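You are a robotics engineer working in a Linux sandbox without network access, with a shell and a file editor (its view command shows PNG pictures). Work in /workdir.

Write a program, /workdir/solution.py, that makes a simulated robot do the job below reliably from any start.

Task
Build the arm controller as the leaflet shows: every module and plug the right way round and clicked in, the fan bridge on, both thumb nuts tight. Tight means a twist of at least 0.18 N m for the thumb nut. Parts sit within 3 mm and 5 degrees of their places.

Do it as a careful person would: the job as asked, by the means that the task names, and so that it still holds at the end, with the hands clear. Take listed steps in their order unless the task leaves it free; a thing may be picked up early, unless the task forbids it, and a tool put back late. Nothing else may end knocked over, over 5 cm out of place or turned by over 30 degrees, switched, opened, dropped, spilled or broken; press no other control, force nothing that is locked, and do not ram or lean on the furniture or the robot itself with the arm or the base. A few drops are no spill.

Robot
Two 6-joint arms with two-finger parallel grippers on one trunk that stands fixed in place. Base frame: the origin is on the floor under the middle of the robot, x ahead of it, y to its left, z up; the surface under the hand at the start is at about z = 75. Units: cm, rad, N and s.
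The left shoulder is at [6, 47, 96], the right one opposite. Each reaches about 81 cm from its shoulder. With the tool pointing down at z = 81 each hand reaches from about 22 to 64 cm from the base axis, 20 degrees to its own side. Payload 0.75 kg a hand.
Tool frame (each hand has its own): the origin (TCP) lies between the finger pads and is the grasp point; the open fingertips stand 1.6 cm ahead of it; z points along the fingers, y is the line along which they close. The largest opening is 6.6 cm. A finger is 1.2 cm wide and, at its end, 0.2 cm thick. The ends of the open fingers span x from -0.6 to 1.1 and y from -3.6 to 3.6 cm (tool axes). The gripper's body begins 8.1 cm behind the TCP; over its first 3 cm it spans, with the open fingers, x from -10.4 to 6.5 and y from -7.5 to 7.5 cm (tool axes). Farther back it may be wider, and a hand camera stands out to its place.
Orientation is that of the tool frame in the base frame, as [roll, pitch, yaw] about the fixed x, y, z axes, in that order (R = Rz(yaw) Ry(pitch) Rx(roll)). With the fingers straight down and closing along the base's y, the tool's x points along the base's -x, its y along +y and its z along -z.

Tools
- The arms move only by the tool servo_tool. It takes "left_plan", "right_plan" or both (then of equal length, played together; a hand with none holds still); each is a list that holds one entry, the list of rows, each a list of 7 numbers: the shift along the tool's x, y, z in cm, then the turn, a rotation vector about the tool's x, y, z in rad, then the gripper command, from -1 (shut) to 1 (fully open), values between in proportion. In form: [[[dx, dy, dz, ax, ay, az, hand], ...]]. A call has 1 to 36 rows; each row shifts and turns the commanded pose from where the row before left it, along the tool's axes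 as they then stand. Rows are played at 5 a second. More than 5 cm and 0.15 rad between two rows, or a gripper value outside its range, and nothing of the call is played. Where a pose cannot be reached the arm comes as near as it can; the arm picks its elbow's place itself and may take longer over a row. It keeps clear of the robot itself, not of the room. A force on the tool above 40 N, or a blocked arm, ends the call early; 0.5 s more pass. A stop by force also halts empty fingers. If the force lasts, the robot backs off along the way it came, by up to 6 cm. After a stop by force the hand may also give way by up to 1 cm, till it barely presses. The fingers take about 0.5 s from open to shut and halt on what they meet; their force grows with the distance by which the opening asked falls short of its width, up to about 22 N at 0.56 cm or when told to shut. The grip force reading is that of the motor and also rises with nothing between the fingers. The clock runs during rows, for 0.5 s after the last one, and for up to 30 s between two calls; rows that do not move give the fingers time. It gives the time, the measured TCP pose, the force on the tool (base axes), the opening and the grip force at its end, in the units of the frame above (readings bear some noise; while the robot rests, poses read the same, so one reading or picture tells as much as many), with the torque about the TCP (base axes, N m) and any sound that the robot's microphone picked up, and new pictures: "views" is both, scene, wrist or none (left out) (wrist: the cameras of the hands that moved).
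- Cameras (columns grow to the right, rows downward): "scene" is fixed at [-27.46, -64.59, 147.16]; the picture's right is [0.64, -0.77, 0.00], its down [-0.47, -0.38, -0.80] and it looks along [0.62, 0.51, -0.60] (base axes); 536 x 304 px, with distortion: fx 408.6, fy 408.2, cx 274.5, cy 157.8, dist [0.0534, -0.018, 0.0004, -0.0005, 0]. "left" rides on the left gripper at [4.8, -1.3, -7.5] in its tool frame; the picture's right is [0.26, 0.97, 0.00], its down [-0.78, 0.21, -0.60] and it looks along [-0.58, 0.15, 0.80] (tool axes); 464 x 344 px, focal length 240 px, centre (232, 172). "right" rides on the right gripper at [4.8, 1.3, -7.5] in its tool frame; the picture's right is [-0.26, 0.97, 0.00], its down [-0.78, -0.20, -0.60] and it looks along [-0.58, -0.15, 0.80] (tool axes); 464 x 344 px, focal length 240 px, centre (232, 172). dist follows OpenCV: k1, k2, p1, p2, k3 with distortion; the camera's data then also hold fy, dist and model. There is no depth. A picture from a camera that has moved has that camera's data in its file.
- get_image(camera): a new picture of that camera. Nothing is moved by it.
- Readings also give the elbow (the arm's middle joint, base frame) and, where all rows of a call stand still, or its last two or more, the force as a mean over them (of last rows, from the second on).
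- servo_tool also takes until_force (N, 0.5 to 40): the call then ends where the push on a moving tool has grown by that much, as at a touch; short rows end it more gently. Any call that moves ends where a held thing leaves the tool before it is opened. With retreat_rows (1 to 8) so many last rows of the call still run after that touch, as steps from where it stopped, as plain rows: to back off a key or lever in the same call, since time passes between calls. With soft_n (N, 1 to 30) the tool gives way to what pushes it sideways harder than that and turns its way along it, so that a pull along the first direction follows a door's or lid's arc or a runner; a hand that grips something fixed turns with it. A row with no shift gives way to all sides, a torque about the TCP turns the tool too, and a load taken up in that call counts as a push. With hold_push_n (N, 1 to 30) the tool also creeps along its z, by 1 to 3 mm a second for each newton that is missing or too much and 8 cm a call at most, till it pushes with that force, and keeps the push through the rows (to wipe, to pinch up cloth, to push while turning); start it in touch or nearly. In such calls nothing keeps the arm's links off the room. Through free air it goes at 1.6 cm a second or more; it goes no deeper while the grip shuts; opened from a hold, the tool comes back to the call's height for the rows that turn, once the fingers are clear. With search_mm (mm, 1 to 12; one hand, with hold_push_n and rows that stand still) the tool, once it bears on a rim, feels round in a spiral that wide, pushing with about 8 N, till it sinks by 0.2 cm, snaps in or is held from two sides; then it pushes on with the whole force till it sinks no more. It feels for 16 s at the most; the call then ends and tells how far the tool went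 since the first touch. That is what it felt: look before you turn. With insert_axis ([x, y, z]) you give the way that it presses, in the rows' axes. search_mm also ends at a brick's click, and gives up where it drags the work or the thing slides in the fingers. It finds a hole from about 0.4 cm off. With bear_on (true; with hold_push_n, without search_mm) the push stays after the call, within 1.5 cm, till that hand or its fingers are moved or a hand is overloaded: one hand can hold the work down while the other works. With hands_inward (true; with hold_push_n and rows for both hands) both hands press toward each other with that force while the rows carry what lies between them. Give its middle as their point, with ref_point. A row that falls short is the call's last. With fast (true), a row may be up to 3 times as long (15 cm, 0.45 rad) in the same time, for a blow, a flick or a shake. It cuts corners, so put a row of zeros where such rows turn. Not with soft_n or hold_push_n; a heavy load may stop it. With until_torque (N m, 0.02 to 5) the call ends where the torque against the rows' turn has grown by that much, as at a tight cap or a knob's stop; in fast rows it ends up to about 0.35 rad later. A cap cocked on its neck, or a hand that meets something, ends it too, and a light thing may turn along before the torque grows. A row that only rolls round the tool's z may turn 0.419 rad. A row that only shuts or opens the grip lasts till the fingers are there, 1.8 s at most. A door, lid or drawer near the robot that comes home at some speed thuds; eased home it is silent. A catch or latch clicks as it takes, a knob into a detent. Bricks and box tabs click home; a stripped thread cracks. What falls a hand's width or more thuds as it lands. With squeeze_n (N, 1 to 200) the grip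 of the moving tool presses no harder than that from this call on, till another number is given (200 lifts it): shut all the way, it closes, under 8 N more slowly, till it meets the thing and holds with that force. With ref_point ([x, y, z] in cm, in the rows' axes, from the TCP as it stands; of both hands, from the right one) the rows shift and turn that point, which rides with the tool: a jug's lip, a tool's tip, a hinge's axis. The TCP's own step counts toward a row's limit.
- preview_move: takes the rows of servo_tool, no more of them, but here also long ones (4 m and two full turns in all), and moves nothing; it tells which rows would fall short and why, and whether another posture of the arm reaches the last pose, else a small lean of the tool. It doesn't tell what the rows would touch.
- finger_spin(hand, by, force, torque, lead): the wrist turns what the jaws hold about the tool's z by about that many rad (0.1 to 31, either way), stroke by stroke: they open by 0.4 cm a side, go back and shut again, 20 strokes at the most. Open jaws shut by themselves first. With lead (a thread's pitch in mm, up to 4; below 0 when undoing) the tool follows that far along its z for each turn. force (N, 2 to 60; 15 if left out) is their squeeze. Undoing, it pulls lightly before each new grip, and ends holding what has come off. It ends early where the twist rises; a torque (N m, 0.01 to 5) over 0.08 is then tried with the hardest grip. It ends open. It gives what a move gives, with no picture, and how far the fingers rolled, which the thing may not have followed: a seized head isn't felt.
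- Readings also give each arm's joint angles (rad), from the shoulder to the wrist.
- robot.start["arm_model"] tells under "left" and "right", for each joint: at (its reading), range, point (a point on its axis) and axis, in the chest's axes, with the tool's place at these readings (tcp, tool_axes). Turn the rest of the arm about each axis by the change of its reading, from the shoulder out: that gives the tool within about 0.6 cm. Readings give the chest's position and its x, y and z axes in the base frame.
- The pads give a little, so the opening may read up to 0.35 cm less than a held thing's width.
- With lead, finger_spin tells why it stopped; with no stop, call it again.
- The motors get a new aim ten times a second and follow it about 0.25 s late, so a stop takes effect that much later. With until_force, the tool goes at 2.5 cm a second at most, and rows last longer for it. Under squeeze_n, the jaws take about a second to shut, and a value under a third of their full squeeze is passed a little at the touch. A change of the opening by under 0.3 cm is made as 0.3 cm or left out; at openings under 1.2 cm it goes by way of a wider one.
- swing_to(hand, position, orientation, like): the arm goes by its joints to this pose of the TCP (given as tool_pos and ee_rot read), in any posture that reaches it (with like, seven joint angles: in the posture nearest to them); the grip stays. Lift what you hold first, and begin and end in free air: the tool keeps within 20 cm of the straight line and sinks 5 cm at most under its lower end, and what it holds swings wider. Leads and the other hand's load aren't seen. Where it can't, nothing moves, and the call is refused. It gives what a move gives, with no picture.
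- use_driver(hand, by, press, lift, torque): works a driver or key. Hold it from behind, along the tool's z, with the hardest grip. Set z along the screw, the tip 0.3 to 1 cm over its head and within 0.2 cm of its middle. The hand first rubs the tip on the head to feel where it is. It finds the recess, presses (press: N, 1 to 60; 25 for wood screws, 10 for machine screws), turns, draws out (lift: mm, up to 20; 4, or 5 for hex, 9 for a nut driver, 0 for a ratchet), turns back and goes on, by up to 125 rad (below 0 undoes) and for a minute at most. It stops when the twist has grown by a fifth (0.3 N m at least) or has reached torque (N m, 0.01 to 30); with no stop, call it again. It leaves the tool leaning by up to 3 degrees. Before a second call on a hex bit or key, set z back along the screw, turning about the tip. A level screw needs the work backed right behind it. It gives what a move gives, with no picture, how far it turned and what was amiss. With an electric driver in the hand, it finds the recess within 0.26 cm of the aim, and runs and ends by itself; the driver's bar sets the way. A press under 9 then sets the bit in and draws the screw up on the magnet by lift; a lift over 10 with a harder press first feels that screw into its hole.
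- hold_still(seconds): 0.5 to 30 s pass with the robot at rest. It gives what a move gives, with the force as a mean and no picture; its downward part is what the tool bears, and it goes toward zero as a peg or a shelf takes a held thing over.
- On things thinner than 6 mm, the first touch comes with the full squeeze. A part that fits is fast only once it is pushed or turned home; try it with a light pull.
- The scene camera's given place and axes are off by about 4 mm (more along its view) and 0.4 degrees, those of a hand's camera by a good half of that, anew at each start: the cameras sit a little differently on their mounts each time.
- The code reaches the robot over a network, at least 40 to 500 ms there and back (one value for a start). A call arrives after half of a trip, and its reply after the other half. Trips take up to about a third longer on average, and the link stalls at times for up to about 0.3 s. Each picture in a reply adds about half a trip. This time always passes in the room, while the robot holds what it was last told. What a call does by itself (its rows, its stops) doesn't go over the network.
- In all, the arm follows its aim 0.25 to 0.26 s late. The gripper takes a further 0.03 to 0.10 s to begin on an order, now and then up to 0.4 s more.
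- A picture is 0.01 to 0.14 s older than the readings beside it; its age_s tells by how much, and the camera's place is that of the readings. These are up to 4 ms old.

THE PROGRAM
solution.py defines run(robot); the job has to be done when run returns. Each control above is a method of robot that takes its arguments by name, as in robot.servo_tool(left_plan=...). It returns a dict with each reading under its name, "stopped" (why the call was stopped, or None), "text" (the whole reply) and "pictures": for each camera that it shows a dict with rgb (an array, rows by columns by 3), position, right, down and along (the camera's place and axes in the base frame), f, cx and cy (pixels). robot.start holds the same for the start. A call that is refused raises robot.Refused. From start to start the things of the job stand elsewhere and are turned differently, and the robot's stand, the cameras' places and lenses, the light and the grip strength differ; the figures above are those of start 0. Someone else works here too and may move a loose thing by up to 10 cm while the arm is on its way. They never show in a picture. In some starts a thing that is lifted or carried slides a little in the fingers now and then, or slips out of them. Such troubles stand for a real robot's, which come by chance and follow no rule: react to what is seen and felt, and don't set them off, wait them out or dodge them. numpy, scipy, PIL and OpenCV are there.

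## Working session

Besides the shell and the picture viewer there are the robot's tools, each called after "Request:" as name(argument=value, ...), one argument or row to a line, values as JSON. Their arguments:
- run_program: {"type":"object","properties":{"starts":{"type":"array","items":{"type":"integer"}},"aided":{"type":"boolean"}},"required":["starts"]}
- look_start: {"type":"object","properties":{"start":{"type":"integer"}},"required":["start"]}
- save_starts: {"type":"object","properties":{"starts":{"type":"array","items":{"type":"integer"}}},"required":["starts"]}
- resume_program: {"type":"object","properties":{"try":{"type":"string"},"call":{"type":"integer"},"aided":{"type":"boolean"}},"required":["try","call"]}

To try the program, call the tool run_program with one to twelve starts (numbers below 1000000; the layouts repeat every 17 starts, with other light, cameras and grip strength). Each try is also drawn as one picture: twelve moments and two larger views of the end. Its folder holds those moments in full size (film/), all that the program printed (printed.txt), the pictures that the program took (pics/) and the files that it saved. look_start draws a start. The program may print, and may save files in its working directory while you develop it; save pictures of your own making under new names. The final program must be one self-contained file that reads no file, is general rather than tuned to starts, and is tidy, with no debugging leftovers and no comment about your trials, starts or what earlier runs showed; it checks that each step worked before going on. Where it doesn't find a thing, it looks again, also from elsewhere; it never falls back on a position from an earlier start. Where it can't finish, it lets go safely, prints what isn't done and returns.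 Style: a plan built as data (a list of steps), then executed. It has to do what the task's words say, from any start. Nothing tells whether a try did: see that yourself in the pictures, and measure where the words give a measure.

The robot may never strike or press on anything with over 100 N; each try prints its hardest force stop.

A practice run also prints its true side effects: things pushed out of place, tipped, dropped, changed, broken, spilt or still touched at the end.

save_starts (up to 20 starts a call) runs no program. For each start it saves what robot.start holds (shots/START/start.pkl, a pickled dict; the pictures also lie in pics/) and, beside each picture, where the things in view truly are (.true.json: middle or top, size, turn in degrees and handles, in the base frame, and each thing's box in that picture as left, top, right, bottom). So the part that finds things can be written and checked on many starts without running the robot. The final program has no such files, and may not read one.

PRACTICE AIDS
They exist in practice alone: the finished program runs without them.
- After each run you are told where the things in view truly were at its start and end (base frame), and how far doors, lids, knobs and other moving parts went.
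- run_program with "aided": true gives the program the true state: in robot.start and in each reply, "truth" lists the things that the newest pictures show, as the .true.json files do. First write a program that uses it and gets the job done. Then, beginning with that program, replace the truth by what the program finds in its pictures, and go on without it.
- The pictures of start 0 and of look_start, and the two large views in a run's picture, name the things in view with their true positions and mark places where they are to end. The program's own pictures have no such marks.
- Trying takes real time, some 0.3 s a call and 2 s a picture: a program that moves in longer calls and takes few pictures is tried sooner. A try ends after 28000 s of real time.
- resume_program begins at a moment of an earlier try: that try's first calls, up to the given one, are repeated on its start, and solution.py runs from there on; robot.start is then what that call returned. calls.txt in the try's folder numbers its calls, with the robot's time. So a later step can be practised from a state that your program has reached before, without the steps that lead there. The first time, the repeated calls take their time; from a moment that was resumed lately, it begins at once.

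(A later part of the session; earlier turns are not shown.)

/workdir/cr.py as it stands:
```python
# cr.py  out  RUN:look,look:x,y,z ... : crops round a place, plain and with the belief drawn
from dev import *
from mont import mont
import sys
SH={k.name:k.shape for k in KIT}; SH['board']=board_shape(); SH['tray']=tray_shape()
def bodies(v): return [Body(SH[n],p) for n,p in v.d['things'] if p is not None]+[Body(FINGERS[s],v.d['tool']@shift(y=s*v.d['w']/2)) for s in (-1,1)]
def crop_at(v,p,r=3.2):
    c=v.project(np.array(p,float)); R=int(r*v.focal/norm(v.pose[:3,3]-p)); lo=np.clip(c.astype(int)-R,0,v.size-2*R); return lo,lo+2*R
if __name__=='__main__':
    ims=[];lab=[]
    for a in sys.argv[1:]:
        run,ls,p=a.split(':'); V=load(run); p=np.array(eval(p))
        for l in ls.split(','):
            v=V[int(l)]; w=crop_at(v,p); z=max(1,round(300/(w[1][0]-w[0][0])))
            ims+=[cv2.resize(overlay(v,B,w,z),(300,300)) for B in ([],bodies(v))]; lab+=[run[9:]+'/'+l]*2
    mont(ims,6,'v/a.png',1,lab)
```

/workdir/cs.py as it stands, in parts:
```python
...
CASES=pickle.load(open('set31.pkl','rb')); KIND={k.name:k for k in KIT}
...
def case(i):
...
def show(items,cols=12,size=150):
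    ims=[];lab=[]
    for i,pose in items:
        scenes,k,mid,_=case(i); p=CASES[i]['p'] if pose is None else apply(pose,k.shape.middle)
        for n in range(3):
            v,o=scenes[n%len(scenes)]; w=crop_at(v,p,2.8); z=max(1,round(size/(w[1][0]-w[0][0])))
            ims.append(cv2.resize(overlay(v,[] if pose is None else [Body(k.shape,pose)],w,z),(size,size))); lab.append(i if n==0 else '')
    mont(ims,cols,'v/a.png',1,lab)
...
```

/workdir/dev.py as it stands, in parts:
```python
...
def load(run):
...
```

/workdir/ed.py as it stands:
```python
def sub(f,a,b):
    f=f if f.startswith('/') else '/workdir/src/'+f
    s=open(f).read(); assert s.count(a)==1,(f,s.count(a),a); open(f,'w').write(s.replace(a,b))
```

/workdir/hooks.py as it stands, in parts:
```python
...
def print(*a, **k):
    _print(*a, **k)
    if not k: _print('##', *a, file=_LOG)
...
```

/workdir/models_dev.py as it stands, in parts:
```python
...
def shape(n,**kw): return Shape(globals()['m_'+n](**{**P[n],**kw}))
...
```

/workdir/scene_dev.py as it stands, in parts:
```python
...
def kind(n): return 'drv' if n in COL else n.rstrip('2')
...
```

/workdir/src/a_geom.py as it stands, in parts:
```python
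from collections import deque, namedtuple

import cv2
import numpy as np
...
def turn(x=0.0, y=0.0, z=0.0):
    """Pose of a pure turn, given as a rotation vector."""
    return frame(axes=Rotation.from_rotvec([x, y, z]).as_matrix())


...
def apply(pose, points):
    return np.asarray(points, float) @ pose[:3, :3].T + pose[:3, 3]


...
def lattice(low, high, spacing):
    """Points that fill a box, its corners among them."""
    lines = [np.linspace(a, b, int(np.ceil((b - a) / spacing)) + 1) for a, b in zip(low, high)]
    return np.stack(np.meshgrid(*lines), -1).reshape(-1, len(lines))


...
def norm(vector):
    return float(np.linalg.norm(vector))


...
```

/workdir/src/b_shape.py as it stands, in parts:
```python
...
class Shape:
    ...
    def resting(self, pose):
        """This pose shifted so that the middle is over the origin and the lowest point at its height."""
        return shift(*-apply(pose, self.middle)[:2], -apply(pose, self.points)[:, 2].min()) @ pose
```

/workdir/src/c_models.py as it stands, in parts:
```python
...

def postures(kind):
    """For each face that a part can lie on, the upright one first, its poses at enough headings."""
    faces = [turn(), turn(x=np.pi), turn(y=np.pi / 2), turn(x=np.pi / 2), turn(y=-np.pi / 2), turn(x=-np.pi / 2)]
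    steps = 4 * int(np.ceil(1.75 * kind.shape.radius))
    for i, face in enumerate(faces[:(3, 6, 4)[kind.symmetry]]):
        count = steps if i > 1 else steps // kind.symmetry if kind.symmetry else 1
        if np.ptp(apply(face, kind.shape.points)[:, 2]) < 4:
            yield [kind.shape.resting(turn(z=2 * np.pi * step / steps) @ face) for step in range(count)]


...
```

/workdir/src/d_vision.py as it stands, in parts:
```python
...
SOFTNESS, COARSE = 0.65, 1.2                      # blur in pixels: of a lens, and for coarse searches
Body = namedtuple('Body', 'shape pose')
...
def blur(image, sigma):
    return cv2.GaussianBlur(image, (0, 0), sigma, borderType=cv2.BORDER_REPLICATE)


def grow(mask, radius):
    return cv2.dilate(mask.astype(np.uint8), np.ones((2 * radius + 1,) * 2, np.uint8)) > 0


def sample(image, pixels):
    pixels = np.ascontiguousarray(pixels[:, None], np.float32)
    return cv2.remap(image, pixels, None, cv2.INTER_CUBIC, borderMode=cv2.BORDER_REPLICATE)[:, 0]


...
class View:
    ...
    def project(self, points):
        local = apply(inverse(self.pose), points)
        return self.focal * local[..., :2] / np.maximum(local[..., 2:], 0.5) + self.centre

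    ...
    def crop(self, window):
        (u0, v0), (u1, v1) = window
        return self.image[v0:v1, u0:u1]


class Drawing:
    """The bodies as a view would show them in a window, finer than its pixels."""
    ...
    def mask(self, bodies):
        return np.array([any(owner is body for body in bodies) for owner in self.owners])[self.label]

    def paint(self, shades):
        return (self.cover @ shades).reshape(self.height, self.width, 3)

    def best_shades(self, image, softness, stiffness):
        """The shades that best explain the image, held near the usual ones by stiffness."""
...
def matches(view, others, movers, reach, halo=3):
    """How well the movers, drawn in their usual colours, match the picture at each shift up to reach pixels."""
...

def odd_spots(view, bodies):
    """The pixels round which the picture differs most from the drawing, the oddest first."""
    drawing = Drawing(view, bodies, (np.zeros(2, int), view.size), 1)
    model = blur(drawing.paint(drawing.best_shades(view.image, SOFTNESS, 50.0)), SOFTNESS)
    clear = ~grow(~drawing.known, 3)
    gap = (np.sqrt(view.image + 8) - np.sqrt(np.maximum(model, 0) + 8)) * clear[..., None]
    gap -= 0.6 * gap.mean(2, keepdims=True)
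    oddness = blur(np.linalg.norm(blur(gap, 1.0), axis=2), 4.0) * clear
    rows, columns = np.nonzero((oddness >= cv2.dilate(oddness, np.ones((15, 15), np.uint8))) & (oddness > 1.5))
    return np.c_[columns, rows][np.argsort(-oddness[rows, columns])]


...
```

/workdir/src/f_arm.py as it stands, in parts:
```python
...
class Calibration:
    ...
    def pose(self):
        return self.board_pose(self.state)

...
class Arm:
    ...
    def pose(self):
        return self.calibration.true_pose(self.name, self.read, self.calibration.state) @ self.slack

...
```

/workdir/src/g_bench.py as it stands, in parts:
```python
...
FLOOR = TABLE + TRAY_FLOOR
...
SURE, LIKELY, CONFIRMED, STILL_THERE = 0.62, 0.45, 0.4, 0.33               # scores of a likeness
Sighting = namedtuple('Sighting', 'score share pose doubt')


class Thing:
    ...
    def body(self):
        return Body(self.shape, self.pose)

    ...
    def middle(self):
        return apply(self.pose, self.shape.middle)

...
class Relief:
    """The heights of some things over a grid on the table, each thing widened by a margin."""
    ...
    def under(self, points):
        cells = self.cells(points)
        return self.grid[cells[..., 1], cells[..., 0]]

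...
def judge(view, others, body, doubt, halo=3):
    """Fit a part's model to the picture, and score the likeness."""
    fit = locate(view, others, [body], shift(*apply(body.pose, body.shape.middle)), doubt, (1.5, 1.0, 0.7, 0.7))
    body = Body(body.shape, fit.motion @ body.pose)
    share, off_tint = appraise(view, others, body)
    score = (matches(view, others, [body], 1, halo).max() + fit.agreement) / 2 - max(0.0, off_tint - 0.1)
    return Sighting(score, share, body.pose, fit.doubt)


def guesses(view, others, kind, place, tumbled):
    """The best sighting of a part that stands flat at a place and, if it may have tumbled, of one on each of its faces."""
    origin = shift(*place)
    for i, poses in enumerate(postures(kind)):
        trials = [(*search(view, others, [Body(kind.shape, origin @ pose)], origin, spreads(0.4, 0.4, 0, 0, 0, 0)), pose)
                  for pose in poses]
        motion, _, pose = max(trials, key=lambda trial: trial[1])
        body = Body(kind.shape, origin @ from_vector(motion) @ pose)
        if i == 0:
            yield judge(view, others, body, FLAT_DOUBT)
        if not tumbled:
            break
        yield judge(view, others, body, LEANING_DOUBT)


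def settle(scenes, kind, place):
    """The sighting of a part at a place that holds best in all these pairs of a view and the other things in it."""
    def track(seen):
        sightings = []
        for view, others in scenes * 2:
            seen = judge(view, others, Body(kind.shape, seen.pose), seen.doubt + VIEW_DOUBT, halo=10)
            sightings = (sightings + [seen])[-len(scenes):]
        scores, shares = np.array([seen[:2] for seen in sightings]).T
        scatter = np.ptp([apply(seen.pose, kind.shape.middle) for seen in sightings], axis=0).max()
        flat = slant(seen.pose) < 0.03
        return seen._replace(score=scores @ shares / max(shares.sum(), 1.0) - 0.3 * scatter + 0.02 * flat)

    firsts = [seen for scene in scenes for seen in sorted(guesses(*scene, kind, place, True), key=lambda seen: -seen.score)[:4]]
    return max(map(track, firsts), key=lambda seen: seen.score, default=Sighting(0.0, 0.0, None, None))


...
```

View /workdir/v/a.png

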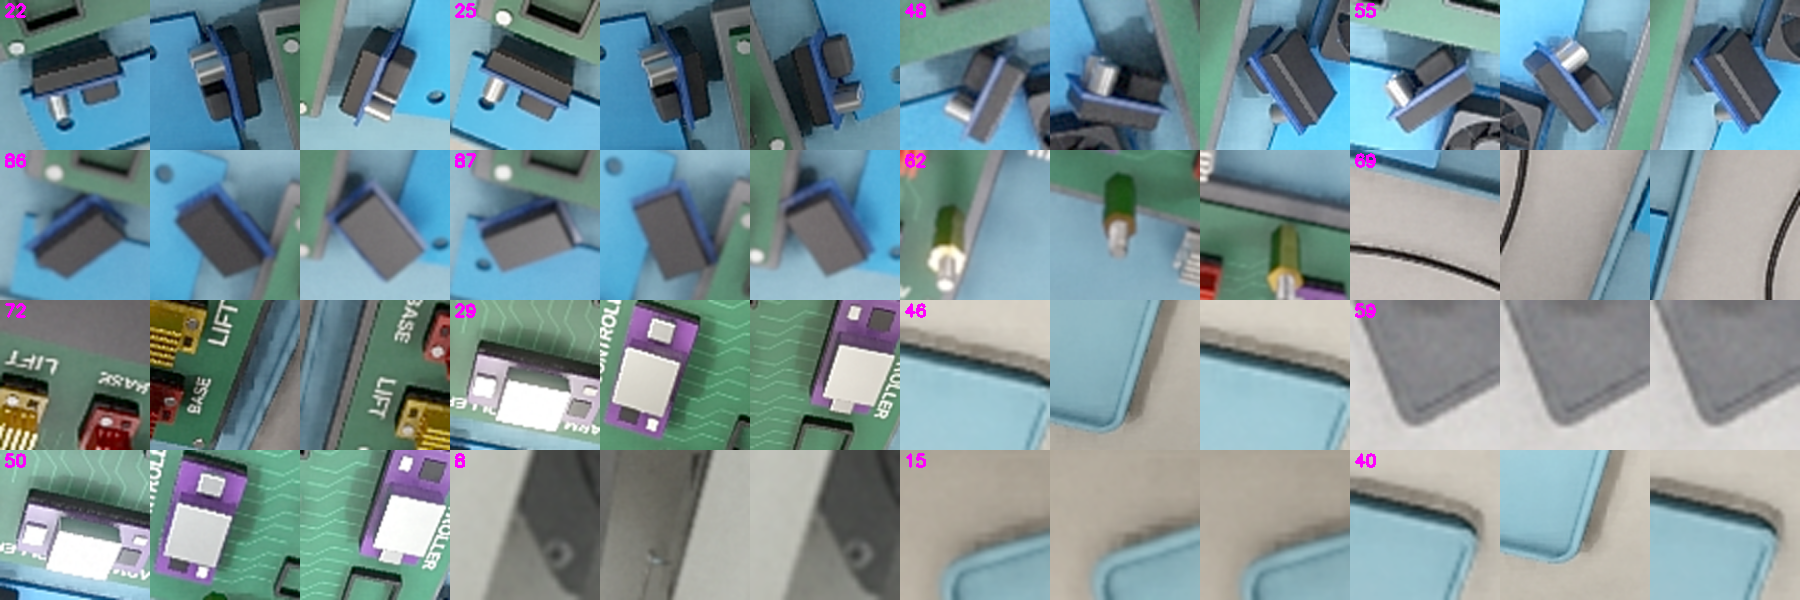

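```bash
cd /workdir && export OMP_NUM_THREADS=1 && cp -r src old/src_031 && python3 - <<'E'
from ed import sub
sub('d_vision.py','''def odd_spots(view, bodies):
    """The pixels round which the picture differs most from the drawing, the oddest first."""
    drawing = Drawing(view, bodies, (np.zeros(2, int), view.size), 1)
    model = blur(drawing.paint(drawing.best_shades(view.image, SOFTNESS, 50.0)), SOFTNESS)
    clear = ~grow(~drawing.known, 3)
    gap = (np.sqrt(view.image + 8) - np.sqrt(np.maximum(model, 0) + 8)) * clear[..., None]
    gap -= 0.6 * gap.mean(2, keepdims=True)
    oddness = blur(np.linalg.norm(blur(gap, 1.0), axis=2), 4.0) * clear
    rows, columns = np.nonzero((oddness >= cv2.dilate(oddness, np.ones((15, 15), np.uint8))) & (oddness > 1.5))
    return np.c_[columns, rows][np.argsort(-oddness[rows, columns])]
''','''def oddness(view, bodies, window=None):
    """How much each pixel differs from the drawing, in hue more than in brightness; and that drawing."""
    window = window or (np.zeros(2, int), view.size)
    drawing, image = Drawing(view, bodies, window, 1), view.crop(window)
    model = blur(drawing.paint(drawing.best_shades(image, SOFTNESS, 50.0)), SOFTNESS)
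    gap = (np.sqrt(image + 8) - np.sqrt(np.maximum(model, 0) + 8)) * ~grow(~drawing.known, 3)[..., None]
    gap -= 0.6 * gap.mean(2, keepdims=True)
    return np.linalg.norm(blur(gap, 1.0), axis=2), drawing


def odd_spots(view, bodies):
    """The pixels round which the picture differs most from the drawing, the oddest first."""
    odd, drawing = oddness(view, bodies)
    odd = blur(odd, 4.0) * ~grow(~drawing.known, 3)
    rows, columns = np.nonzero((odd >= cv2.dilate(odd, np.ones((15, 15), np.uint8))) & (odd > 1.5))
    return np.c_[columns, rows][np.argsort(-odd[rows, columns])]
''')
E
cat dev.py | head -40; cat > t13.py <<'E'
from cs import *
def oddest_point(scenes, middle, size):
    points = np.r_[middle[:2],FLOOR] + lattice((-3,-3,0.4),(3,3,5.5),0.25)
    total=0
    for view,others in scenes:
        sig=0.35*size*view.focal/norm(middle-view.pose[:3,3])
        odd=blur(np.minimum(oddness(view,others)[0],4),sig)
        total=total+np.log(sample(odd,view.project(points))+0.3)
    return points[np.argmax(total/len(scenes)-0.01*((points-middle)**2).sum(1))]
if __name__=='__main__':
  for i,c in enumerate(CASES):
    if c['score']>0.56 or i in (25,48,55):
        sc,k,mid,th=case(i)
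        p=oddest_point(sc,mid,min(k.shape.radius,2))
        print(i,k.name,len(sc),c['score'],'prior',(mid-c['p']).round(1),'tri',(p-c['p']).round(1))
E
python3 t13.py
```

```text
from lib import *
import pickle,time,copy
def overlay(v,bodies,window=None,z=2,gamma=0.7):
    if window is None: window=(np.array([0,0]),v.size)
    im=cv2.resize((255*(v.crop(window)/255.)**gamma).astype(np.uint8),None,fx=z,fy=z,interpolation=cv2.INTER_CUBIC)
    w=View.__new__(View); w.__dict__.update(v.__dict__); w.focal=v.focal*z; w.centre=(v.centre+.5)*z-.5
    D=Drawing(w,bodies,(window[0]*z,window[1]*z),1); L=np.where(D.near>0,D.label,-1)
    e=np.zeros(L.shape,bool); e[1:]|=L[1:]!=L[:-1]; e[:,1:]|=L[:,1:]!=L[:,:-1]
    im[e]=(im[e]*0.45+np.array([255,0,255])*0.55).astype(np.uint8)
    return im
def vec(T): v=to_vector(T); return np.r_[v[:3]*10,np.degrees(v[3:])]
def load(run):
    out=[]
    import glob
    files=[f for f in sorted(glob.glob(f'/workdir/runs/{run}/pics/*.png'),key=lambda f:int(f.split('/')[-1].split('_')[0])) if '/000_' not in f]
    for d,f in zip(pickle.load(open(f'/workdir/runs/{run}/log.pkl','rb')),files):
        if 'rgb' not in d: d['rgb']=cv2.imread(f)[...,::-1]
        v=View(dict(rgb=d['rgb'],f=d['f'],cx=d['c'][0]+.5,cy=d['c'][1]+.5),d['pose']); v.d=d; out.append(v)
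    return out
0 relay 3 0.84 prior [-0.  -0.1  0. ] tri [-0.  -0.1  0.2]
1 red driver 3 0.72 prior [ 0.  0. -0.] tri [-0.2  0.  -0. ]
2 red driver 3 0.73 prior [-0.  0.  0.] tri [-0.3  0.  -0. ]
3 red driver 3 0.82 prior [ 0. -0.  0.] tri [ 0. -0. -0.]
4 yellow driver 2 0.74 prior [-0.1  0.1  0. ] tri [ 0.2  0.1 -0.2]
17 relay 3 0.76 prior [ 0.  0. -0.] tri [0.  0.  0.2]
18 red driver 3 0.79 prior [ 0.   0.  -0.1] tri [ 0.   0.  -0.1]
19 red driver 2 0.84 prior [-0.1  0.2  0.1] tri [ 0.2  0.2 -0.2]
20 red driver 2 0.83 prior [-0.1  0.1  0.1] tri [-0.1  0.3 -0.2]
21 terminal plug 3 0.76 prior [ 0. -0. -0.] tri [ 0.   0.2 -0.7]
22 regulator 3 0.6 prior [-0.9  0.4  0.6] tri [-0.2  0.1 -0.4]
25 regulator 3 0.51 prior [-0.2  0.1  0.1] tri [-0.5  0.1 -0.2]
47 processor 2 0.73 prior [0.  0.1 0. ] tri [-0.2 -0.7 -0.5]
48 regulator 3 0.28 prior [-1.3 -0.2  0.2] tri [-0.   0.3 -0.5]
55 regulator 3 0.32 prior [-1.6  0.6 -0.2] tri [-0.1  0.4 -0.5]
59 regulator 1 0.58 prior [0. 0. 0.] tri [ 1.5  3.  -0.4]
61 red driver 3 0.79 prior [-0. -0.  0.] tri [ 0.2 -0.  -0.2]
64 white driver 3 0.71 prior [ 0. -0. -0.] tri [ 0.  -0.3 -0. ]
65 terminal plug 2 0.84 prior [ 0.   0.1 -0. ] tri [ 0.   0.1 -0.5]
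66 thumb nut 3 0.76 prior [ 0.1  0.1 -0. ] tri [-0.1  0.1  0.2]
67 regulator 3 0.71 prior [-0. -0. -0.] tri [-0.   0.5 -0.6]
68 relay 2 0.86 prior [ 0.2 -0.1  0.1] tri [-0.1  0.2  0.5]
71 white driver 3 0.68 prior [-0.1 -0.6  1.1] tri [-0.1 -0.3  0. ]
73 terminal plug 3 0.62 prior [ 0. -0.  0.] tri [-0.2 -0.  -0.3]
74 terminal plug 2 0.78 prior [ 0.1 -0.1 -0. ] tri [-0.4 -0.1 -0.7]
75 terminal plug 2 0.75 prior [-0.4 -0.1  0. ] tri [-0.1 -0.1 -0.3]
76 terminal plug 2 0.75 prior [-1.3 -0.1  0.5] tri [-0.1 -0.1 -0.1]
77 terminal plug 2 0.75 prior [-1.3 -0.   0.4] tri [-0.1 -0.  -0.1]
78 regulator 3 0.76 prior [ 0.   0.  -0.1] tri [ 0.  -0.7  0. ]
79 yellow driver 3 0.68 prior [-0.  -0.1  0.1] tri [ 0.2  0.2 -0. ]
80 yellow driver 3 0.66 prior [ 0.9 -0.   0.4] tri [-0.1 -0.  -0.2]
81 yellow driver 2 0.71 prior [-0.2 -0.  -0.1] tri [-0.2 -0.  -0.2]
82 yellow driver 2 0.73 prior [1.1 0.  0.3] tri [-0.1  0.  -0.2]
83 yellow driver 3 0.72 prior [-0.2 -0.1 -0.1] tri [ 0.  -0.1 -0. ]
84 thumb nut 3 0.72 prior [ 0.2 -0.  -0.1] tri [-0.1 -0.   0.4]
85 processor 3 0.81 prior [ 0.1  0.1 -0.4] tri [-0.4 -0.9 -0.9]
86 regulator 3 0.57 prior [-0.8  1.2  0.5] tri [-0.1  0.2  0.2]
87 regulator 3 0.64 prior [ 0.3 -0.2  0. ] tri [ 0.   0.  -0.1]
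```

```bash
cd /workdir && export OMP_NUM_THREADS=1 && cat > t14.py <<'E'
from t13 import *
from multiprocessing import Pool
def explained(view,others,body):
    w=view.window([body],20)
    if w is None: return 0,0
    a,_=oddness(view,others,w); b,d=oddness(view,others+[body],w); m=d.mask([body])
    return (a[m].mean(),b[m].mean()) if m.any() else (0,0)
def job(i):
    t=time.process_time()
    try: sc,k,mid,th=case(i)
    except Exception as e: return None
    p=oddest_point(sc,mid,min(k.shape.radius,2)); rel=Relief(th,0.0)
    place=np.r_[p[:2],np.clip(rel.under(p),p[2]-1.5,p[2]-0.4)]
    s=settle(sc,k,place)
    return s.score,s.pose,[explained(v,o,Body(k.shape,s.pose)) for v,o in sc],time.process_time()-t
if __name__=='__main__':
    with Pool(2) as P: R=P.map(job,range(len(CASES)),1)
    pickle.dump(R,open('r14.pkl','wb'))
    for i,r in enumerate(R):
        if r: print(i,CASES[i]['kind'][:8],len(r[2]),CASES[i]['score'],'%.2f'%r[0],'up %.1f'%r[1][2,2],np.array(r[2]).T.round(1).tolist(),'%.0fs'%r[3])
E
time python3 t14.py
```

```text
0 relay 3 0.84 0.84 up 1.0 [[5.099999904632568, 5.5, 5.0], [0.5, 0.5, 0.4000000059604645]] 5s
1 red driv 3 0.72 0.72 up 1.0 [[4.599999904632568, 4.400000095367432, 5.400000095367432], [0.8999999761581421, 1.100000023841858, 0.800000011920929]] 8s
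2 red driv 3 0.73 0.73 up 1.0 [[4.599999904632568, 4.099999904632568, 5.400000095367432], [0.8999999761581421, 1.0, 0.800000011920929]] 7s
3 red driv 3 0.82 0.82 up 1.0 [[3.200000047683716, 4.800000190734863, 4.199999809265137], [1.0, 0.800000011920929, 0.699999988079071]] 8s
4 yellow d 2 0.74 0.74 up 1.0 [[3.5999999046325684, 5.599999904632568], [1.2999999523162842, 0.699999988079071]] 4s
5 white dr 3 0.27 0.25 up 1.0 [[2.5, 2.0999999046325684, 1.7999999523162842], [1.2000000476837158, 1.0, 0.800000011920929]] 6s
6 white dr 3 0.35 0.35 up 1.0 [[0.6000000238418579, 0.699999988079071, 0.800000011920929], [0.5, 0.800000011920929, 0.8999999761581421]] 6s
7 white dr 3 0.18 0.47 up 0.1 [[0.30000001192092896, 0.6000000238418579, 0.6000000238418579], [0.4000000059604645, 0.6000000238418579, 0.6000000238418579]] 6s
8 white dr 2 0.4 0.26 up 0.0 [[0.800000011920929, 0.5], [1.399999976158142, 0.6000000238418579]] 3s
9 white dr 2 0.42 0.42 up 0.1 [[1.7000000476837158, 1.2999999523162842], [0.699999988079071, 0.6000000238418579]] 3s
10 white dr 3 0.38 0.33 up 0.0 [[1.100000023841858, 0.6000000238418579, 0.4000000059604645], [1.0, 1.2999999523162842, 0.6000000238418579]] 5s
11 white dr 3 0.16 0.14 up 1.0 [[0.10000000149011612, 0.10000000149011612, 0.10000000149011612], [0.30000001192092896, 0.4000000059604645, 0.5]] 6s
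12 white dr 3 0.19 0.48 up 0.1 [[0.4000000059604645, 0.5, 0.6000000238418579], [0.6000000238418579, 0.6000000238418579, 0.6000000238418579]] 7s
13 white dr 3 0.17 0.39 up 0.0 [[0.4000000059604645, 0.6000000238418579, 0.6000000238418579], [0.699999988079071, 0.699999988079071, 0.699999988079071]] 7s
14 white dr 1 0.3 0.18 up -0.0 [[0.5], [1.100000023841858]] 1s
15 white dr 2 0.4 0.61 up -0.0 [[0.20000000298023224, 0.20000000298023224], [0.699999988079071, 0.699999988079071]] 3s
16 white dr 1 0.4 0.44 up -1.0 [[1.2000000476837158], [0.699999988079071]] 1s
17 relay 3 0.76 0.76 up 1.0 [[4.300000190734863, 4.900000095367432, 3.9000000953674316], [0.699999988079071, 0.5, 0.6000000238418579]] 6s
18 red driv 3 0.79 0.79 up -1.0 [[3.5, 3.299999952316284, 3.9000000953674316], [0.5, 0.6000000238418579, 0.6000000238418579]] 8s
19 red driv 2 0.84 0.84 up -0.1 [[5.099999904632568, 4.699999809265137], [1.0, 0.699999988079071]] 4s
20 red driv 2 0.83 0.83 up -0.2 [[4.800000190734863, 4.900000095367432], [1.0, 0.800000011920929]] 3s
21 terminal 3 0.76 0.76 up 1.0 [[2.5, 2.0, 2.5999999046325684], [0.4000000059604645, 0.20000000298023224, 0.4000000059604645]] 6s
22 regulato 3 0.6 0.60 up 0.2 [[3.200000047683716, 2.799999952316284, 3.4000000953674316], [0.5, 0.800000011920929, 0.800000011920929]] 8s
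23 regulato 2 0.31 0.31 up 0.0 [[1.899999976158142, 1.5], [1.2999999523162842, 1.0]] 4s
24 regulato 3 0.32 0.36 up -1.0 [[2.299999952316284, 2.4000000953674316, 3.299999952316284], [0.8999999761581421, 1.5, 1.2000000476837158]] 8s
25 regulato 3 0.51 0.50 up 0.2 [[3.299999952316284, 2.700000047683716, 2.5999999046325684], [0.6000000238418579, 0.800000011920929, 0.800000011920929]] 8s
26 regulato 3 0.33 0.19 up -0.0 [[0.4000000059604645, 1.0, 2.4000000953674316], [1.0, 0.8999999761581421, 1.2999999523162842]] 9s
27 regulato 3 0.06 0.24 up 0.1 [[1.100000023841858, 1.100000023841858, 1.0], [1.2000000476837158, 0.8999999761581421, 0.8999999761581421]] 7s
28 regulato 3 0.23 0.25 up -0.0 [[1.5, 1.2000000476837158, 0.800000011920929], [0.8999999761581421, 0.8999999761581421, 0.699999988079071]] 8s
29 regulato 3 0.47 0.35 up -0.0 [[1.100000023841858, 0.8999999761581421, 0.699999988079071], [1.399999976158142, 1.2000000476837158, 1.100000023841858]] 10s
30 regulato 3 -0.0 0.06 up 0.0 [[2.200000047683716, 0.30000001192092896, 1.899999976158142], [1.5, 0.5, 0.4000000059604645]] 6s
31 regulato 3 0.48 0.32 up 0.0 [[1.100000023841858, 0.800000011920929, 0.699999988079071], [1.399999976158142, 1.100000023841858, 1.0]] 8s
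32 regulato 2 0.35 0.29 up 0.0 [[2.700000047683716, 2.0999999046325684], [1.399999976158142, 1.2000000476837158]] 3s
33 regulato 2 0.31 0.31 up 1.0 [[2.299999952316284, 2.0], [1.399999976158142, 1.600000023841858]] 3s
34 regulato 2 0.28 0.30 up 1.0 [[2.4000000953674316, 2.0], [1.399999976158142, 1.5]] 3s
35 regulato 3 0.31 0.27 up 1.0 [[1.0, 0.8999999761581421, 0.800000011920929], [1.600000023841858, 1.600000023841858, 1.600000023841858]] 9s
36 regulato 2 0.34 0.32 up 0.1 [[1.2999999523162842, 1.7999999523162842], [1.7000000476837158, 1.399999976158142]] 4s
37 regulato 3 0.13 0.18 up 0.0 [[0.699999988079071, 0.699999988079071, 0.699999988079071], [1.100000023841858, 0.800000011920929, 0.8999999761581421]] 7s
38 regulato 3 0.26 0.26 up -1.0 [[0.699999988079071, 0.800000011920929, 0.699999988079071], [0.699999988079071, 1.0, 0.8999999761581421]] 6s
39 regulato 2 0.34 0.33 up 1.0 [[1.2999999523162842, 1.0], [0.6000000238418579, 0.4000000059604645]] 3s
40 regulato 2 0.42 0.29 up -0.0 [[1.0, 1.600000023841858], [1.2000000476837158, 0.8999999761581421]] 3s
41 regulato 3 0.04 0.16 up -0.0 [[2.4000000953674316, 1.0, 2.0999999046325684], [0.8999999761581421, 0.6000000238418579, 0.699999988079071]] 7s
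42 regulato 3 0.26 0.25 up -0.0 [[1.7000000476837158, 1.2999999523162842, 0.6000000238418579], [0.8999999761581421, 0.8999999761581421, 0.699999988079071]] 6s
43 regulato 2 0.21 0.30 up -0.0 [[1.7000000476837158, 0.4000000059604645], [1.7000000476837158, 1.0]] 2s
44 regulato 3 0.34 0.40 up 1.0 [[1.0, 0.699999988079071, 0.699999988079071], [1.600000023841858, 1.7000000476837158, 1.899999976158142]] 8s
45 regulato 2 0.34 0.32 up 1.0 [[1.2999999523162842, 1.0], [0.699999988079071, 0.4000000059604645]] 3s
46 regulato 2 0.5 0.18 up -0.1 [[1.2000000476837158, 1.600000023841858], [1.2999999523162842, 1.100000023841858]] 3s
47 processo 2 0.73 0.74 up 1.0 [[2.200000047683716, 2.5999999046325684], [0.6000000238418579, 0.5]] 4s
48 regulato 3 0.28 0.28 up 1.0 [[2.799999952316284, 2.799999952316284, 3.200000047683716], [1.2999999523162842, 1.2000000476837158, 1.399999976158142]] 8s
49 regulato 3 0.3 0.28 up 0.0 [[1.100000023841858, 1.100000023841858, 1.100000023841858], [1.2999999523162842, 1.0, 1.100000023841858]] 7s
50 regulato 3 0.41 0.48 up 0.1 [[0.699999988079071, 0.4000000059604645, 0.30000001192092896], [0.699999988079071, 1.2000000476837158, 1.5]] 9s
51 regulato 3 0.19 0.22 up 0.0 [[2.299999952316284, 2.700000047683716, 3.0], [1.2999999523162842, 1.7000000476837158, 2.0]] 7s
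52 regulato 2 0.29 0.40 up -0.1 [[1.2999999523162842, 0.699999988079071], [1.100000023841858, 0.699999988079071]] 3s
53 regulato 2 0.27 0.26 up -0.1 [[1.399999976158142, 0.699999988079071], [1.0, 0.8999999761581421]] 4s
54 regulato 3 0.21 0.22 up 1.0 [[2.4000000953674316, 2.9000000953674316, 2.9000000953674316], [1.600000023841858, 2.0999999046325684, 2.0]] 7s
55 regulato 3 0.32 0.42 up -0.1 [[2.9000000953674316, 2.799999952316284, 3.5], [1.2000000476837158, 0.800000011920929, 0.8999999761581421]] 8s
56 regulato 3 0.22 0.24 up 0.1 [[0.8999999761581421, 0.699999988079071, 0.8999999761581421], [1.100000023841858, 0.8999999761581421, 0.8999999761581421]] 7s
57 regulato 3 0.29 0.13 up 0.0 [[2.200000047683716, 3.0999999046325684, 2.700000047683716], [1.7999999523162842, 1.5, 1.399999976158142]] 8s
58 regulato 2 0.36 0.34 up 1.0 [[1.2000000476837158, 1.2000000476837158], [0.5, 0.4000000059604645]] 3s
59 regulato 1 0.58 0.34 up -1.0 [[2.0], [0.6000000238418579]] 1s
60 regulato 2 0.15 0.33 up -0.1 [[0.0, 1.6], [0.0, 0.5]] 2s
61 red driv 3 0.79 0.79 up 1.0 [[3.200000047683716, 4.800000190734863, 4.099999904632568], [0.8999999761581421, 0.699999988079071, 0.699999988079071]] 8s
62 white dr 3 0.31 0.68 up 1.0 [[1.899999976158142, 1.7000000476837158, 2.0], [0.4000000059604645, 0.30000001192092896, 0.4000000059604645]] 7s
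63 white dr 3 0.23 0.43 up 0.1 [[0.6000000238418579, 0.6000000238418579, 0.6000000238418579], [0.699999988079071, 0.6000000238418579, 0.6000000238418579]] 7s
64 white dr 3 0.71 0.71 up 1.0 [[2.0, 1.7999999523162842, 1.899999976158142], [0.5, 0.4000000059604645, 0.4000000059604645]] 7s
65 terminal 2 0.84 0.84 up 1.0 [[2.4000000953674316, 2.5], [0.4000000059604645, 0.30000001192092896]] 3s
66 thumb nu 3 0.76 0.76 up 1.0 [[4.599999904632568, 4.199999809265137, 4.699999809265137], [0.6000000238418579, 0.5, 0.699999988079071]] 5s
67 regulato 3 0.71 0.70 up 1.0 [[2.200000047683716, 2.200000047683716, 2.299999952316284], [0.800000011920929, 0.6000000238418579, 0.800000011920929]] 7s
68 relay 2 0.86 0.88 up 1.0 [[5.400000095367432, 5.099999904632568], [0.699999988079071, 0.4000000059604645]] 2s
69 white dr 3 0.32 0.40 up 1.0 [[0.800000011920929, 0.8999999761581421, 0.800000011920929], [0.6000000238418579, 1.2000000476837158, 1.0]] 6s
70 white dr 3 0.28 0.13 up 0.2 [[0.30000001192092896, 0.800000011920929, 0.4000000059604645], [0.6000000238418579, 1.0, 0.8999999761581421]] 7s
71 white dr 3 0.68 0.67 up 1.0 [[1.7999999523162842, 2.0, 1.899999976158142], [0.800000011920929, 0.699999988079071, 0.5]] 7s
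72 terminal 3 0.51 0.44 up 0.0 [[0.20000000298023224, 0.30000001192092896, 0.20000000298023224], [0.6000000238418579, 0.6000000238418579, 0.5]] 7s
73 terminal 3 0.62 0.62 up 0.0 [[1.600000023841858, 2.200000047683716, 2.299999952316284], [0.5, 0.30000001192092896, 0.4000000059604645]] 6s
74 terminal 2 0.78 0.78 up 1.0 [[2.4000000953674316, 2.299999952316284], [0.800000011920929, 0.30000001192092896]] 3s
75 terminal 2 0.75 0.75 up -0.0 [[2.5999999046325684, 2.5999999046325684], [0.5, 0.30000001192092896]] 3s
76 terminal 2 0.75 0.75 up -0.0 [[2.5, 2.299999952316284], [0.4000000059604645, 0.20000000298023224]] 3s
77 terminal 2 0.75 0.75 up -0.0 [[2.5, 2.4000000953674316], [0.5, 0.30000001192092896]] 3s
78 regulato 3 0.76 0.76 up 1.0 [[2.200000047683716, 2.299999952316284, 2.0999999046325684], [0.8999999761581421, 0.699999988079071, 0.8999999761581421]] 9s
79 yellow d 3 0.68 0.68 up -0.1 [[2.5999999046325684, 3.700000047683716, 4.0], [0.699999988079071, 1.2999999523162842, 1.2999999523162842]] 9s
80 yellow d 3 0.66 0.65 up -0.1 [[4.0, 5.0, 3.5], [1.2999999523162842, 0.8999999761581421, 1.2999999523162842]] 7s
81 yellow d 2 0.71 0.71 up -0.1 [[3.799999952316284, 5.0], [1.399999976158142, 0.8999999761581421]] 4s
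82 yellow d 2 0.73 0.73 up -0.1 [[4.099999904632568, 4.900000095367432], [1.399999976158142, 0.8999999761581421]] 3s
83 yellow d 3 0.72 0.72 up 1.0 [[3.299999952316284, 5.199999809265137, 4.800000190734863], [0.8999999761581421, 1.0, 0.800000011920929]] 7s
84 thumb nu 3 0.72 0.72 up 1.0 [[2.9000000953674316, 4.599999904632568, 4.900000095367432], [0.699999988079071, 0.5, 0.5]] 6s
85 processo 3 0.81 0.81 up 1.0 [[1.2999999523162842, 2.200000047683716, 1.899999976158142], [0.5, 0.5, 0.30000001192092896]] 8s
86 regulato 3 0.57 0.63 up -1.0 [[3.0, 2.799999952316284, 2.799999952316284], [0.699999988079071, 0.5, 0.4000000059604645]] 7s
87 regulato 3 0.64 0.64 up -1.0 [[2.700000047683716, 2.4000000953674316, 2.700000047683716], [0.6000000238418579, 0.4000000059604645, 0.4000000059604645]] 8s
real	4m14.376s
user	8m15.614s
sys	0m1.527s
```

```bash
cd /workdir && export OMP_NUM_THREADS=1 && python3 - <<'E'
from cs import *
R=pickle.load(open('r14.pkl','rb'))
show([(i,R[i][1]) for i in (22,25,48,55,86,62)],cols=9,size=200)
E
```

```text
(no output)
```

View /workdir/v/a.png

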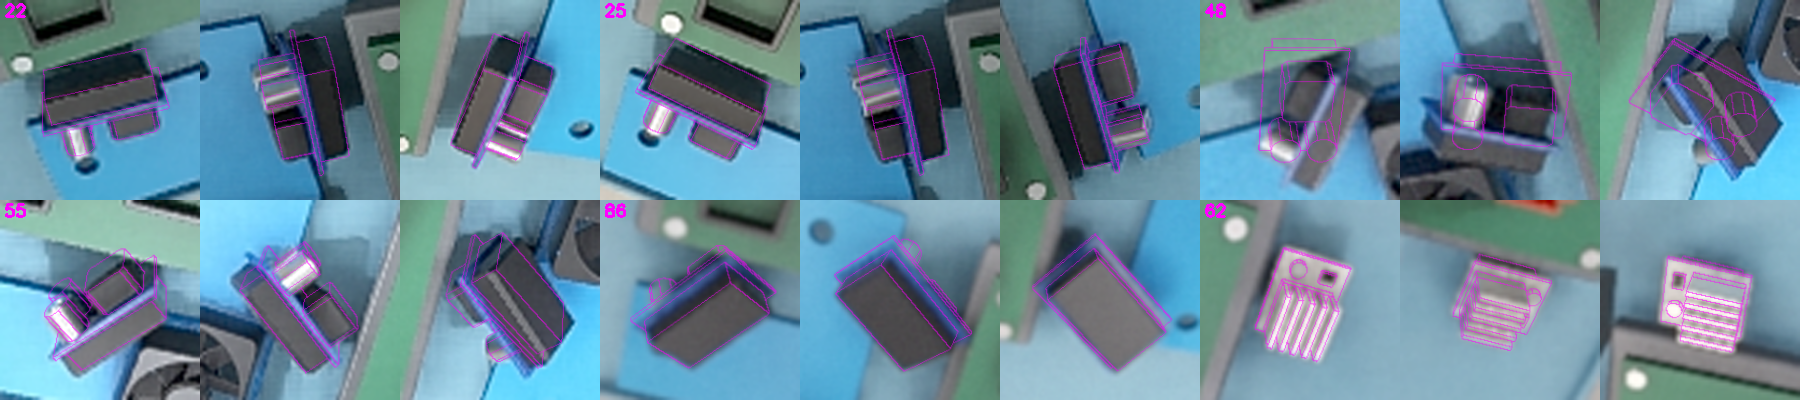

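```bash
cd /workdir && export OMP_NUM_THREADS=1 && python3 - <<'E'
from ed import sub
sub('c_models.py','''def postures(kind):
    """For each face that a part can lie on, the upright one first, its poses at enough headings."""
    faces = [turn(), turn(x=np.pi), turn(y=np.pi / 2), turn(x=np.pi / 2), turn(y=-np.pi / 2), turn(x=-np.pi / 2)]
    steps = 4 * int(np.ceil(1.75 * kind.shape.radius))
    for i, face in enumerate(faces[:(3, 6, 4)[kind.symmetry]]):
        count = steps if i > 1 else steps // kind.symmetry if kind.symmetry else 1
        if np.ptp(apply(face, kind.shape.points)[:, 2]) < 4:
            yield [kind.shape.resting(turn(z=2 * np.pi * step / steps) @ face) for step in range(count)]
''','''def postures(kind, lean=(0, 0)):
    """For each face that a part can lie on, the upright one first, its poses at enough headings."""
    faces = [turn(), turn(x=np.pi), turn(y=np.pi / 2), turn(x=np.pi / 2), turn(y=-np.pi / 2), turn(x=-np.pi / 2)]
    steps = 4 * int(np.ceil(1.75 * kind.shape.radius))
    for i, face in enumerate(faces[:(3, 6, 4)[kind.symmetry]]):
        count = steps if i > 1 or any(lean) else steps // kind.symmetry if kind.symmetry else 1
        if np.ptp(apply(face, kind.shape.points)[:, 2]) < 4:
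            yield [kind.shape.resting(turn(z=2 * np.pi * step / steps) @ turn(*lean) @ face) for step in range(count)]
''')
sub('d_vision.py','''def odd_spots(view, bodies):''','''def explained(view, others, body):
    """The share of the oddness at a body's place that goes when it is drawn there."""
    window = view.window([body], 16)
    if window is None:
        return 0.0
    before, (after, drawing) = oddness(view, others, window)[0], oddness(view, others + [body], window)
    own = drawing.mask([body])
    return max(float(1 - (after[own].sum() + 1) / (before[own].sum() + 1)), -0.2)


def oddest_point(scenes, points):
    """That one of some points which looks oddest in all these pairs of a view and the known things in it."""
    oddities = 0.0
    for view, bodies in scenes:
        width = 0.6 * view.focal / norm(points.mean(0) - view.pose[:3, 3])
        oddities += np.log(sample(blur(np.minimum(oddness(view, bodies)[0], 4), width), view.project(points)) + 0.3)
    return points[np.argmax(oddities / len(scenes) - 0.01 * ((points - points.mean(0)) ** 2).sum(1))]


def odd_spots(view, bodies):''')
sub('g_bench.py','''    score = (matches(view, others, [body], 1, halo).max() + fit.agreement) / 2 - max(0.0, off_tint - 0.1)
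    return Sighting(score, share, body.pose, fit.doubt)
''','''    likeness = (matches(view, others, [body], 1, halo).max() + fit.agreement) / 2 - max(0.0, off_tint - 0.1)
    return Sighting(likeness + 0.4 * (explained(view, others, body) - 0.65), share, body.pose, fit.doubt)
''')
sub('g_bench.py','''def guesses(view, others, kind, place, tumbled):''','''def guesses(view, others, kind, place, tumbled, lean=(0, 0)):''')
sub('g_bench.py','''enumerate(postures(kind)):''','''enumerate(postures(kind, lean)):''')
sub('g_bench.py','''        if i == 0:
            yield judge''','''        if i == 0 and not any(lean):
            yield judge''')
sub('g_bench.py','''    firsts = [seen for scene in scenes for seen in sorted(guesses(*scene, kind, place, True), key=lambda seen: -seen.score)[:4]]
    return max(map(track, firsts), key=lambda seen: seen.score, default=Sighting(0.0, 0.0, None, None))
''','''    best = NOT_SEEN
    for leans in ([(0, 0)], [(0.45, 0), (-0.45, 0), (0, 0.45), (0, -0.45)]):
        for scene in scenes if best.score < SURE else []:
            firsts = [seen for lean in leans for seen in guesses(*scene, kind, place, True, lean)]
            best = max(best, *map(track, sorted(firsts, key=score_of)[-4:]), key=score_of)
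    return best
''')
sub('g_bench.py','''Sighting = namedtuple('Sighting', 'score share pose doubt')
''','''Sighting = namedtuple('Sighting', 'score share pose doubt')
NOT_SEEN, score_of = Sighting(0.0, 0.0, None, None), attrgetter('score')
''')
sub('a_geom.py','from collections import deque, namedtuple\n','from collections import deque, namedtuple\nfrom operator import attrgetter\n')
E
cat > t14.py <<'E'
from cs import *
from multiprocessing import Pool
def job(i):
    t=time.process_time()
    sc,k,mid,th=case(i)
    p=oddest_point(sc,mid+lattice((-3,-3,-2.5),(3,3,2.5),0.25)); rel=Relief(th,0.0)
    place=np.r_[p[:2],np.clip(rel.under(p),p[2]-1.5,p[2]-0.4)]
    s=settle(sc,k,place)
    return s.score,s.pose,len(sc),time.process_time()-t
if __name__=='__main__':
    I=eval(sys.argv[1])
    with Pool(2) as P: R=dict(zip(I,P.map(job,I,1)))
    pickle.dump(R,open('r14.pkl','wb'))
    for n,(i,r) in enumerate(R.items()):
        print(i,CASES[i]['kind'][:8],r[2],CASES[i]['score'],'%.2f'%r[0],'up %.1f'%(r[1][2,2] if r[1] is not None else 9),'%.0fs'%r[3],end='\n' if n%3==2 else ' | ')
E
time python3 t14.py "[22,25,48,55,86,87,62,64,71,73,79,80,85,47,67,78,9,15,16,24,39,45,58,59,50,72,7,12,63,69]"
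```

```text
22 regulato 3 0.6 0.64 up 0.2 9s | 25 regulato 3 0.51 0.62 up 0.3 28s | 48 regulato 3 0.28 0.58 up -0.4 26s
55 regulato 3 0.32 0.57 up -0.4 27s | 86 regulato 3 0.57 0.70 up -1.0 10s | 87 regulato 3 0.64 0.72 up -1.0 8s
62 white dr 3 0.31 0.00 up 9.0 30s | 64 white dr 3 0.71 0.75 up 1.0 8s | 71 white dr 3 0.68 0.67 up 1.0 8s
73 terminal 3 0.62 0.67 up 0.0 7s | 79 yellow d 3 0.68 0.70 up -0.1 10s | 80 yellow d 3 0.66 0.67 up -0.1 7s
85 processo 3 0.81 0.85 up 1.0 11s | 47 processo 2 0.73 0.75 up 1.0 4s | 67 regulato 3 0.71 0.71 up 1.0 8s
78 regulato 3 0.76 0.75 up 1.0 10s | 9 white dr 2 0.42 0.44 up -0.1 11s | 15 white dr 2 0.4 0.37 up 0.9 12s
16 white dr 1 0.4 0.37 up 1.0 4s | 24 regulato 3 0.32 0.66 up 0.4 29s | 39 regulato 2 0.34 0.31 up 1.0 13s
45 regulato 2 0.34 0.27 up 1.0 13s | 58 regulato 2 0.36 0.36 up 1.0 14s | 59 regulato 1 0.58 0.40 up -0.9 4s
50 regulato 3 0.41 0.10 up 0.9 35s | 72 terminal 3 0.51 0.16 up 0.0 24s | 7 white dr 3 0.18 0.18 up 0.1 23s
12 white dr 3 0.19 0.17 up 0.1 24s | 63 white dr 3 0.23 0.14 up 0.1 26s | 69 white dr 3 0.32 0.15 up 0.9 23s
real	3m56.618s
user	7m47.408s
sys	0m0.533s
```

```bash
cd /workdir && export OMP_NUM_THREADS=1 && python3 - <<'E'
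from cs import *
import t13
sc,k,mid,th=case(62)
print(mid,oddest_point(sc,mid+lattice((-3,-3,-2.5),(3,3,2.5),0.25)),t13.oddest_point(sc,mid,min(k.shape.radius,2)),CASES[64]['p'])
R=pickle.load(open('r14.pkl','rb'))
show([(i,R[i][1]) for i in (24,48,55,25)]+[(62,None),(64,None)],cols=9,size=200)
E
```

```text
[32.91 13.39 80.99] [30.66 12.39 80.99] [29.91 14.89 77.01] [28.93 15.34 76.53]
```

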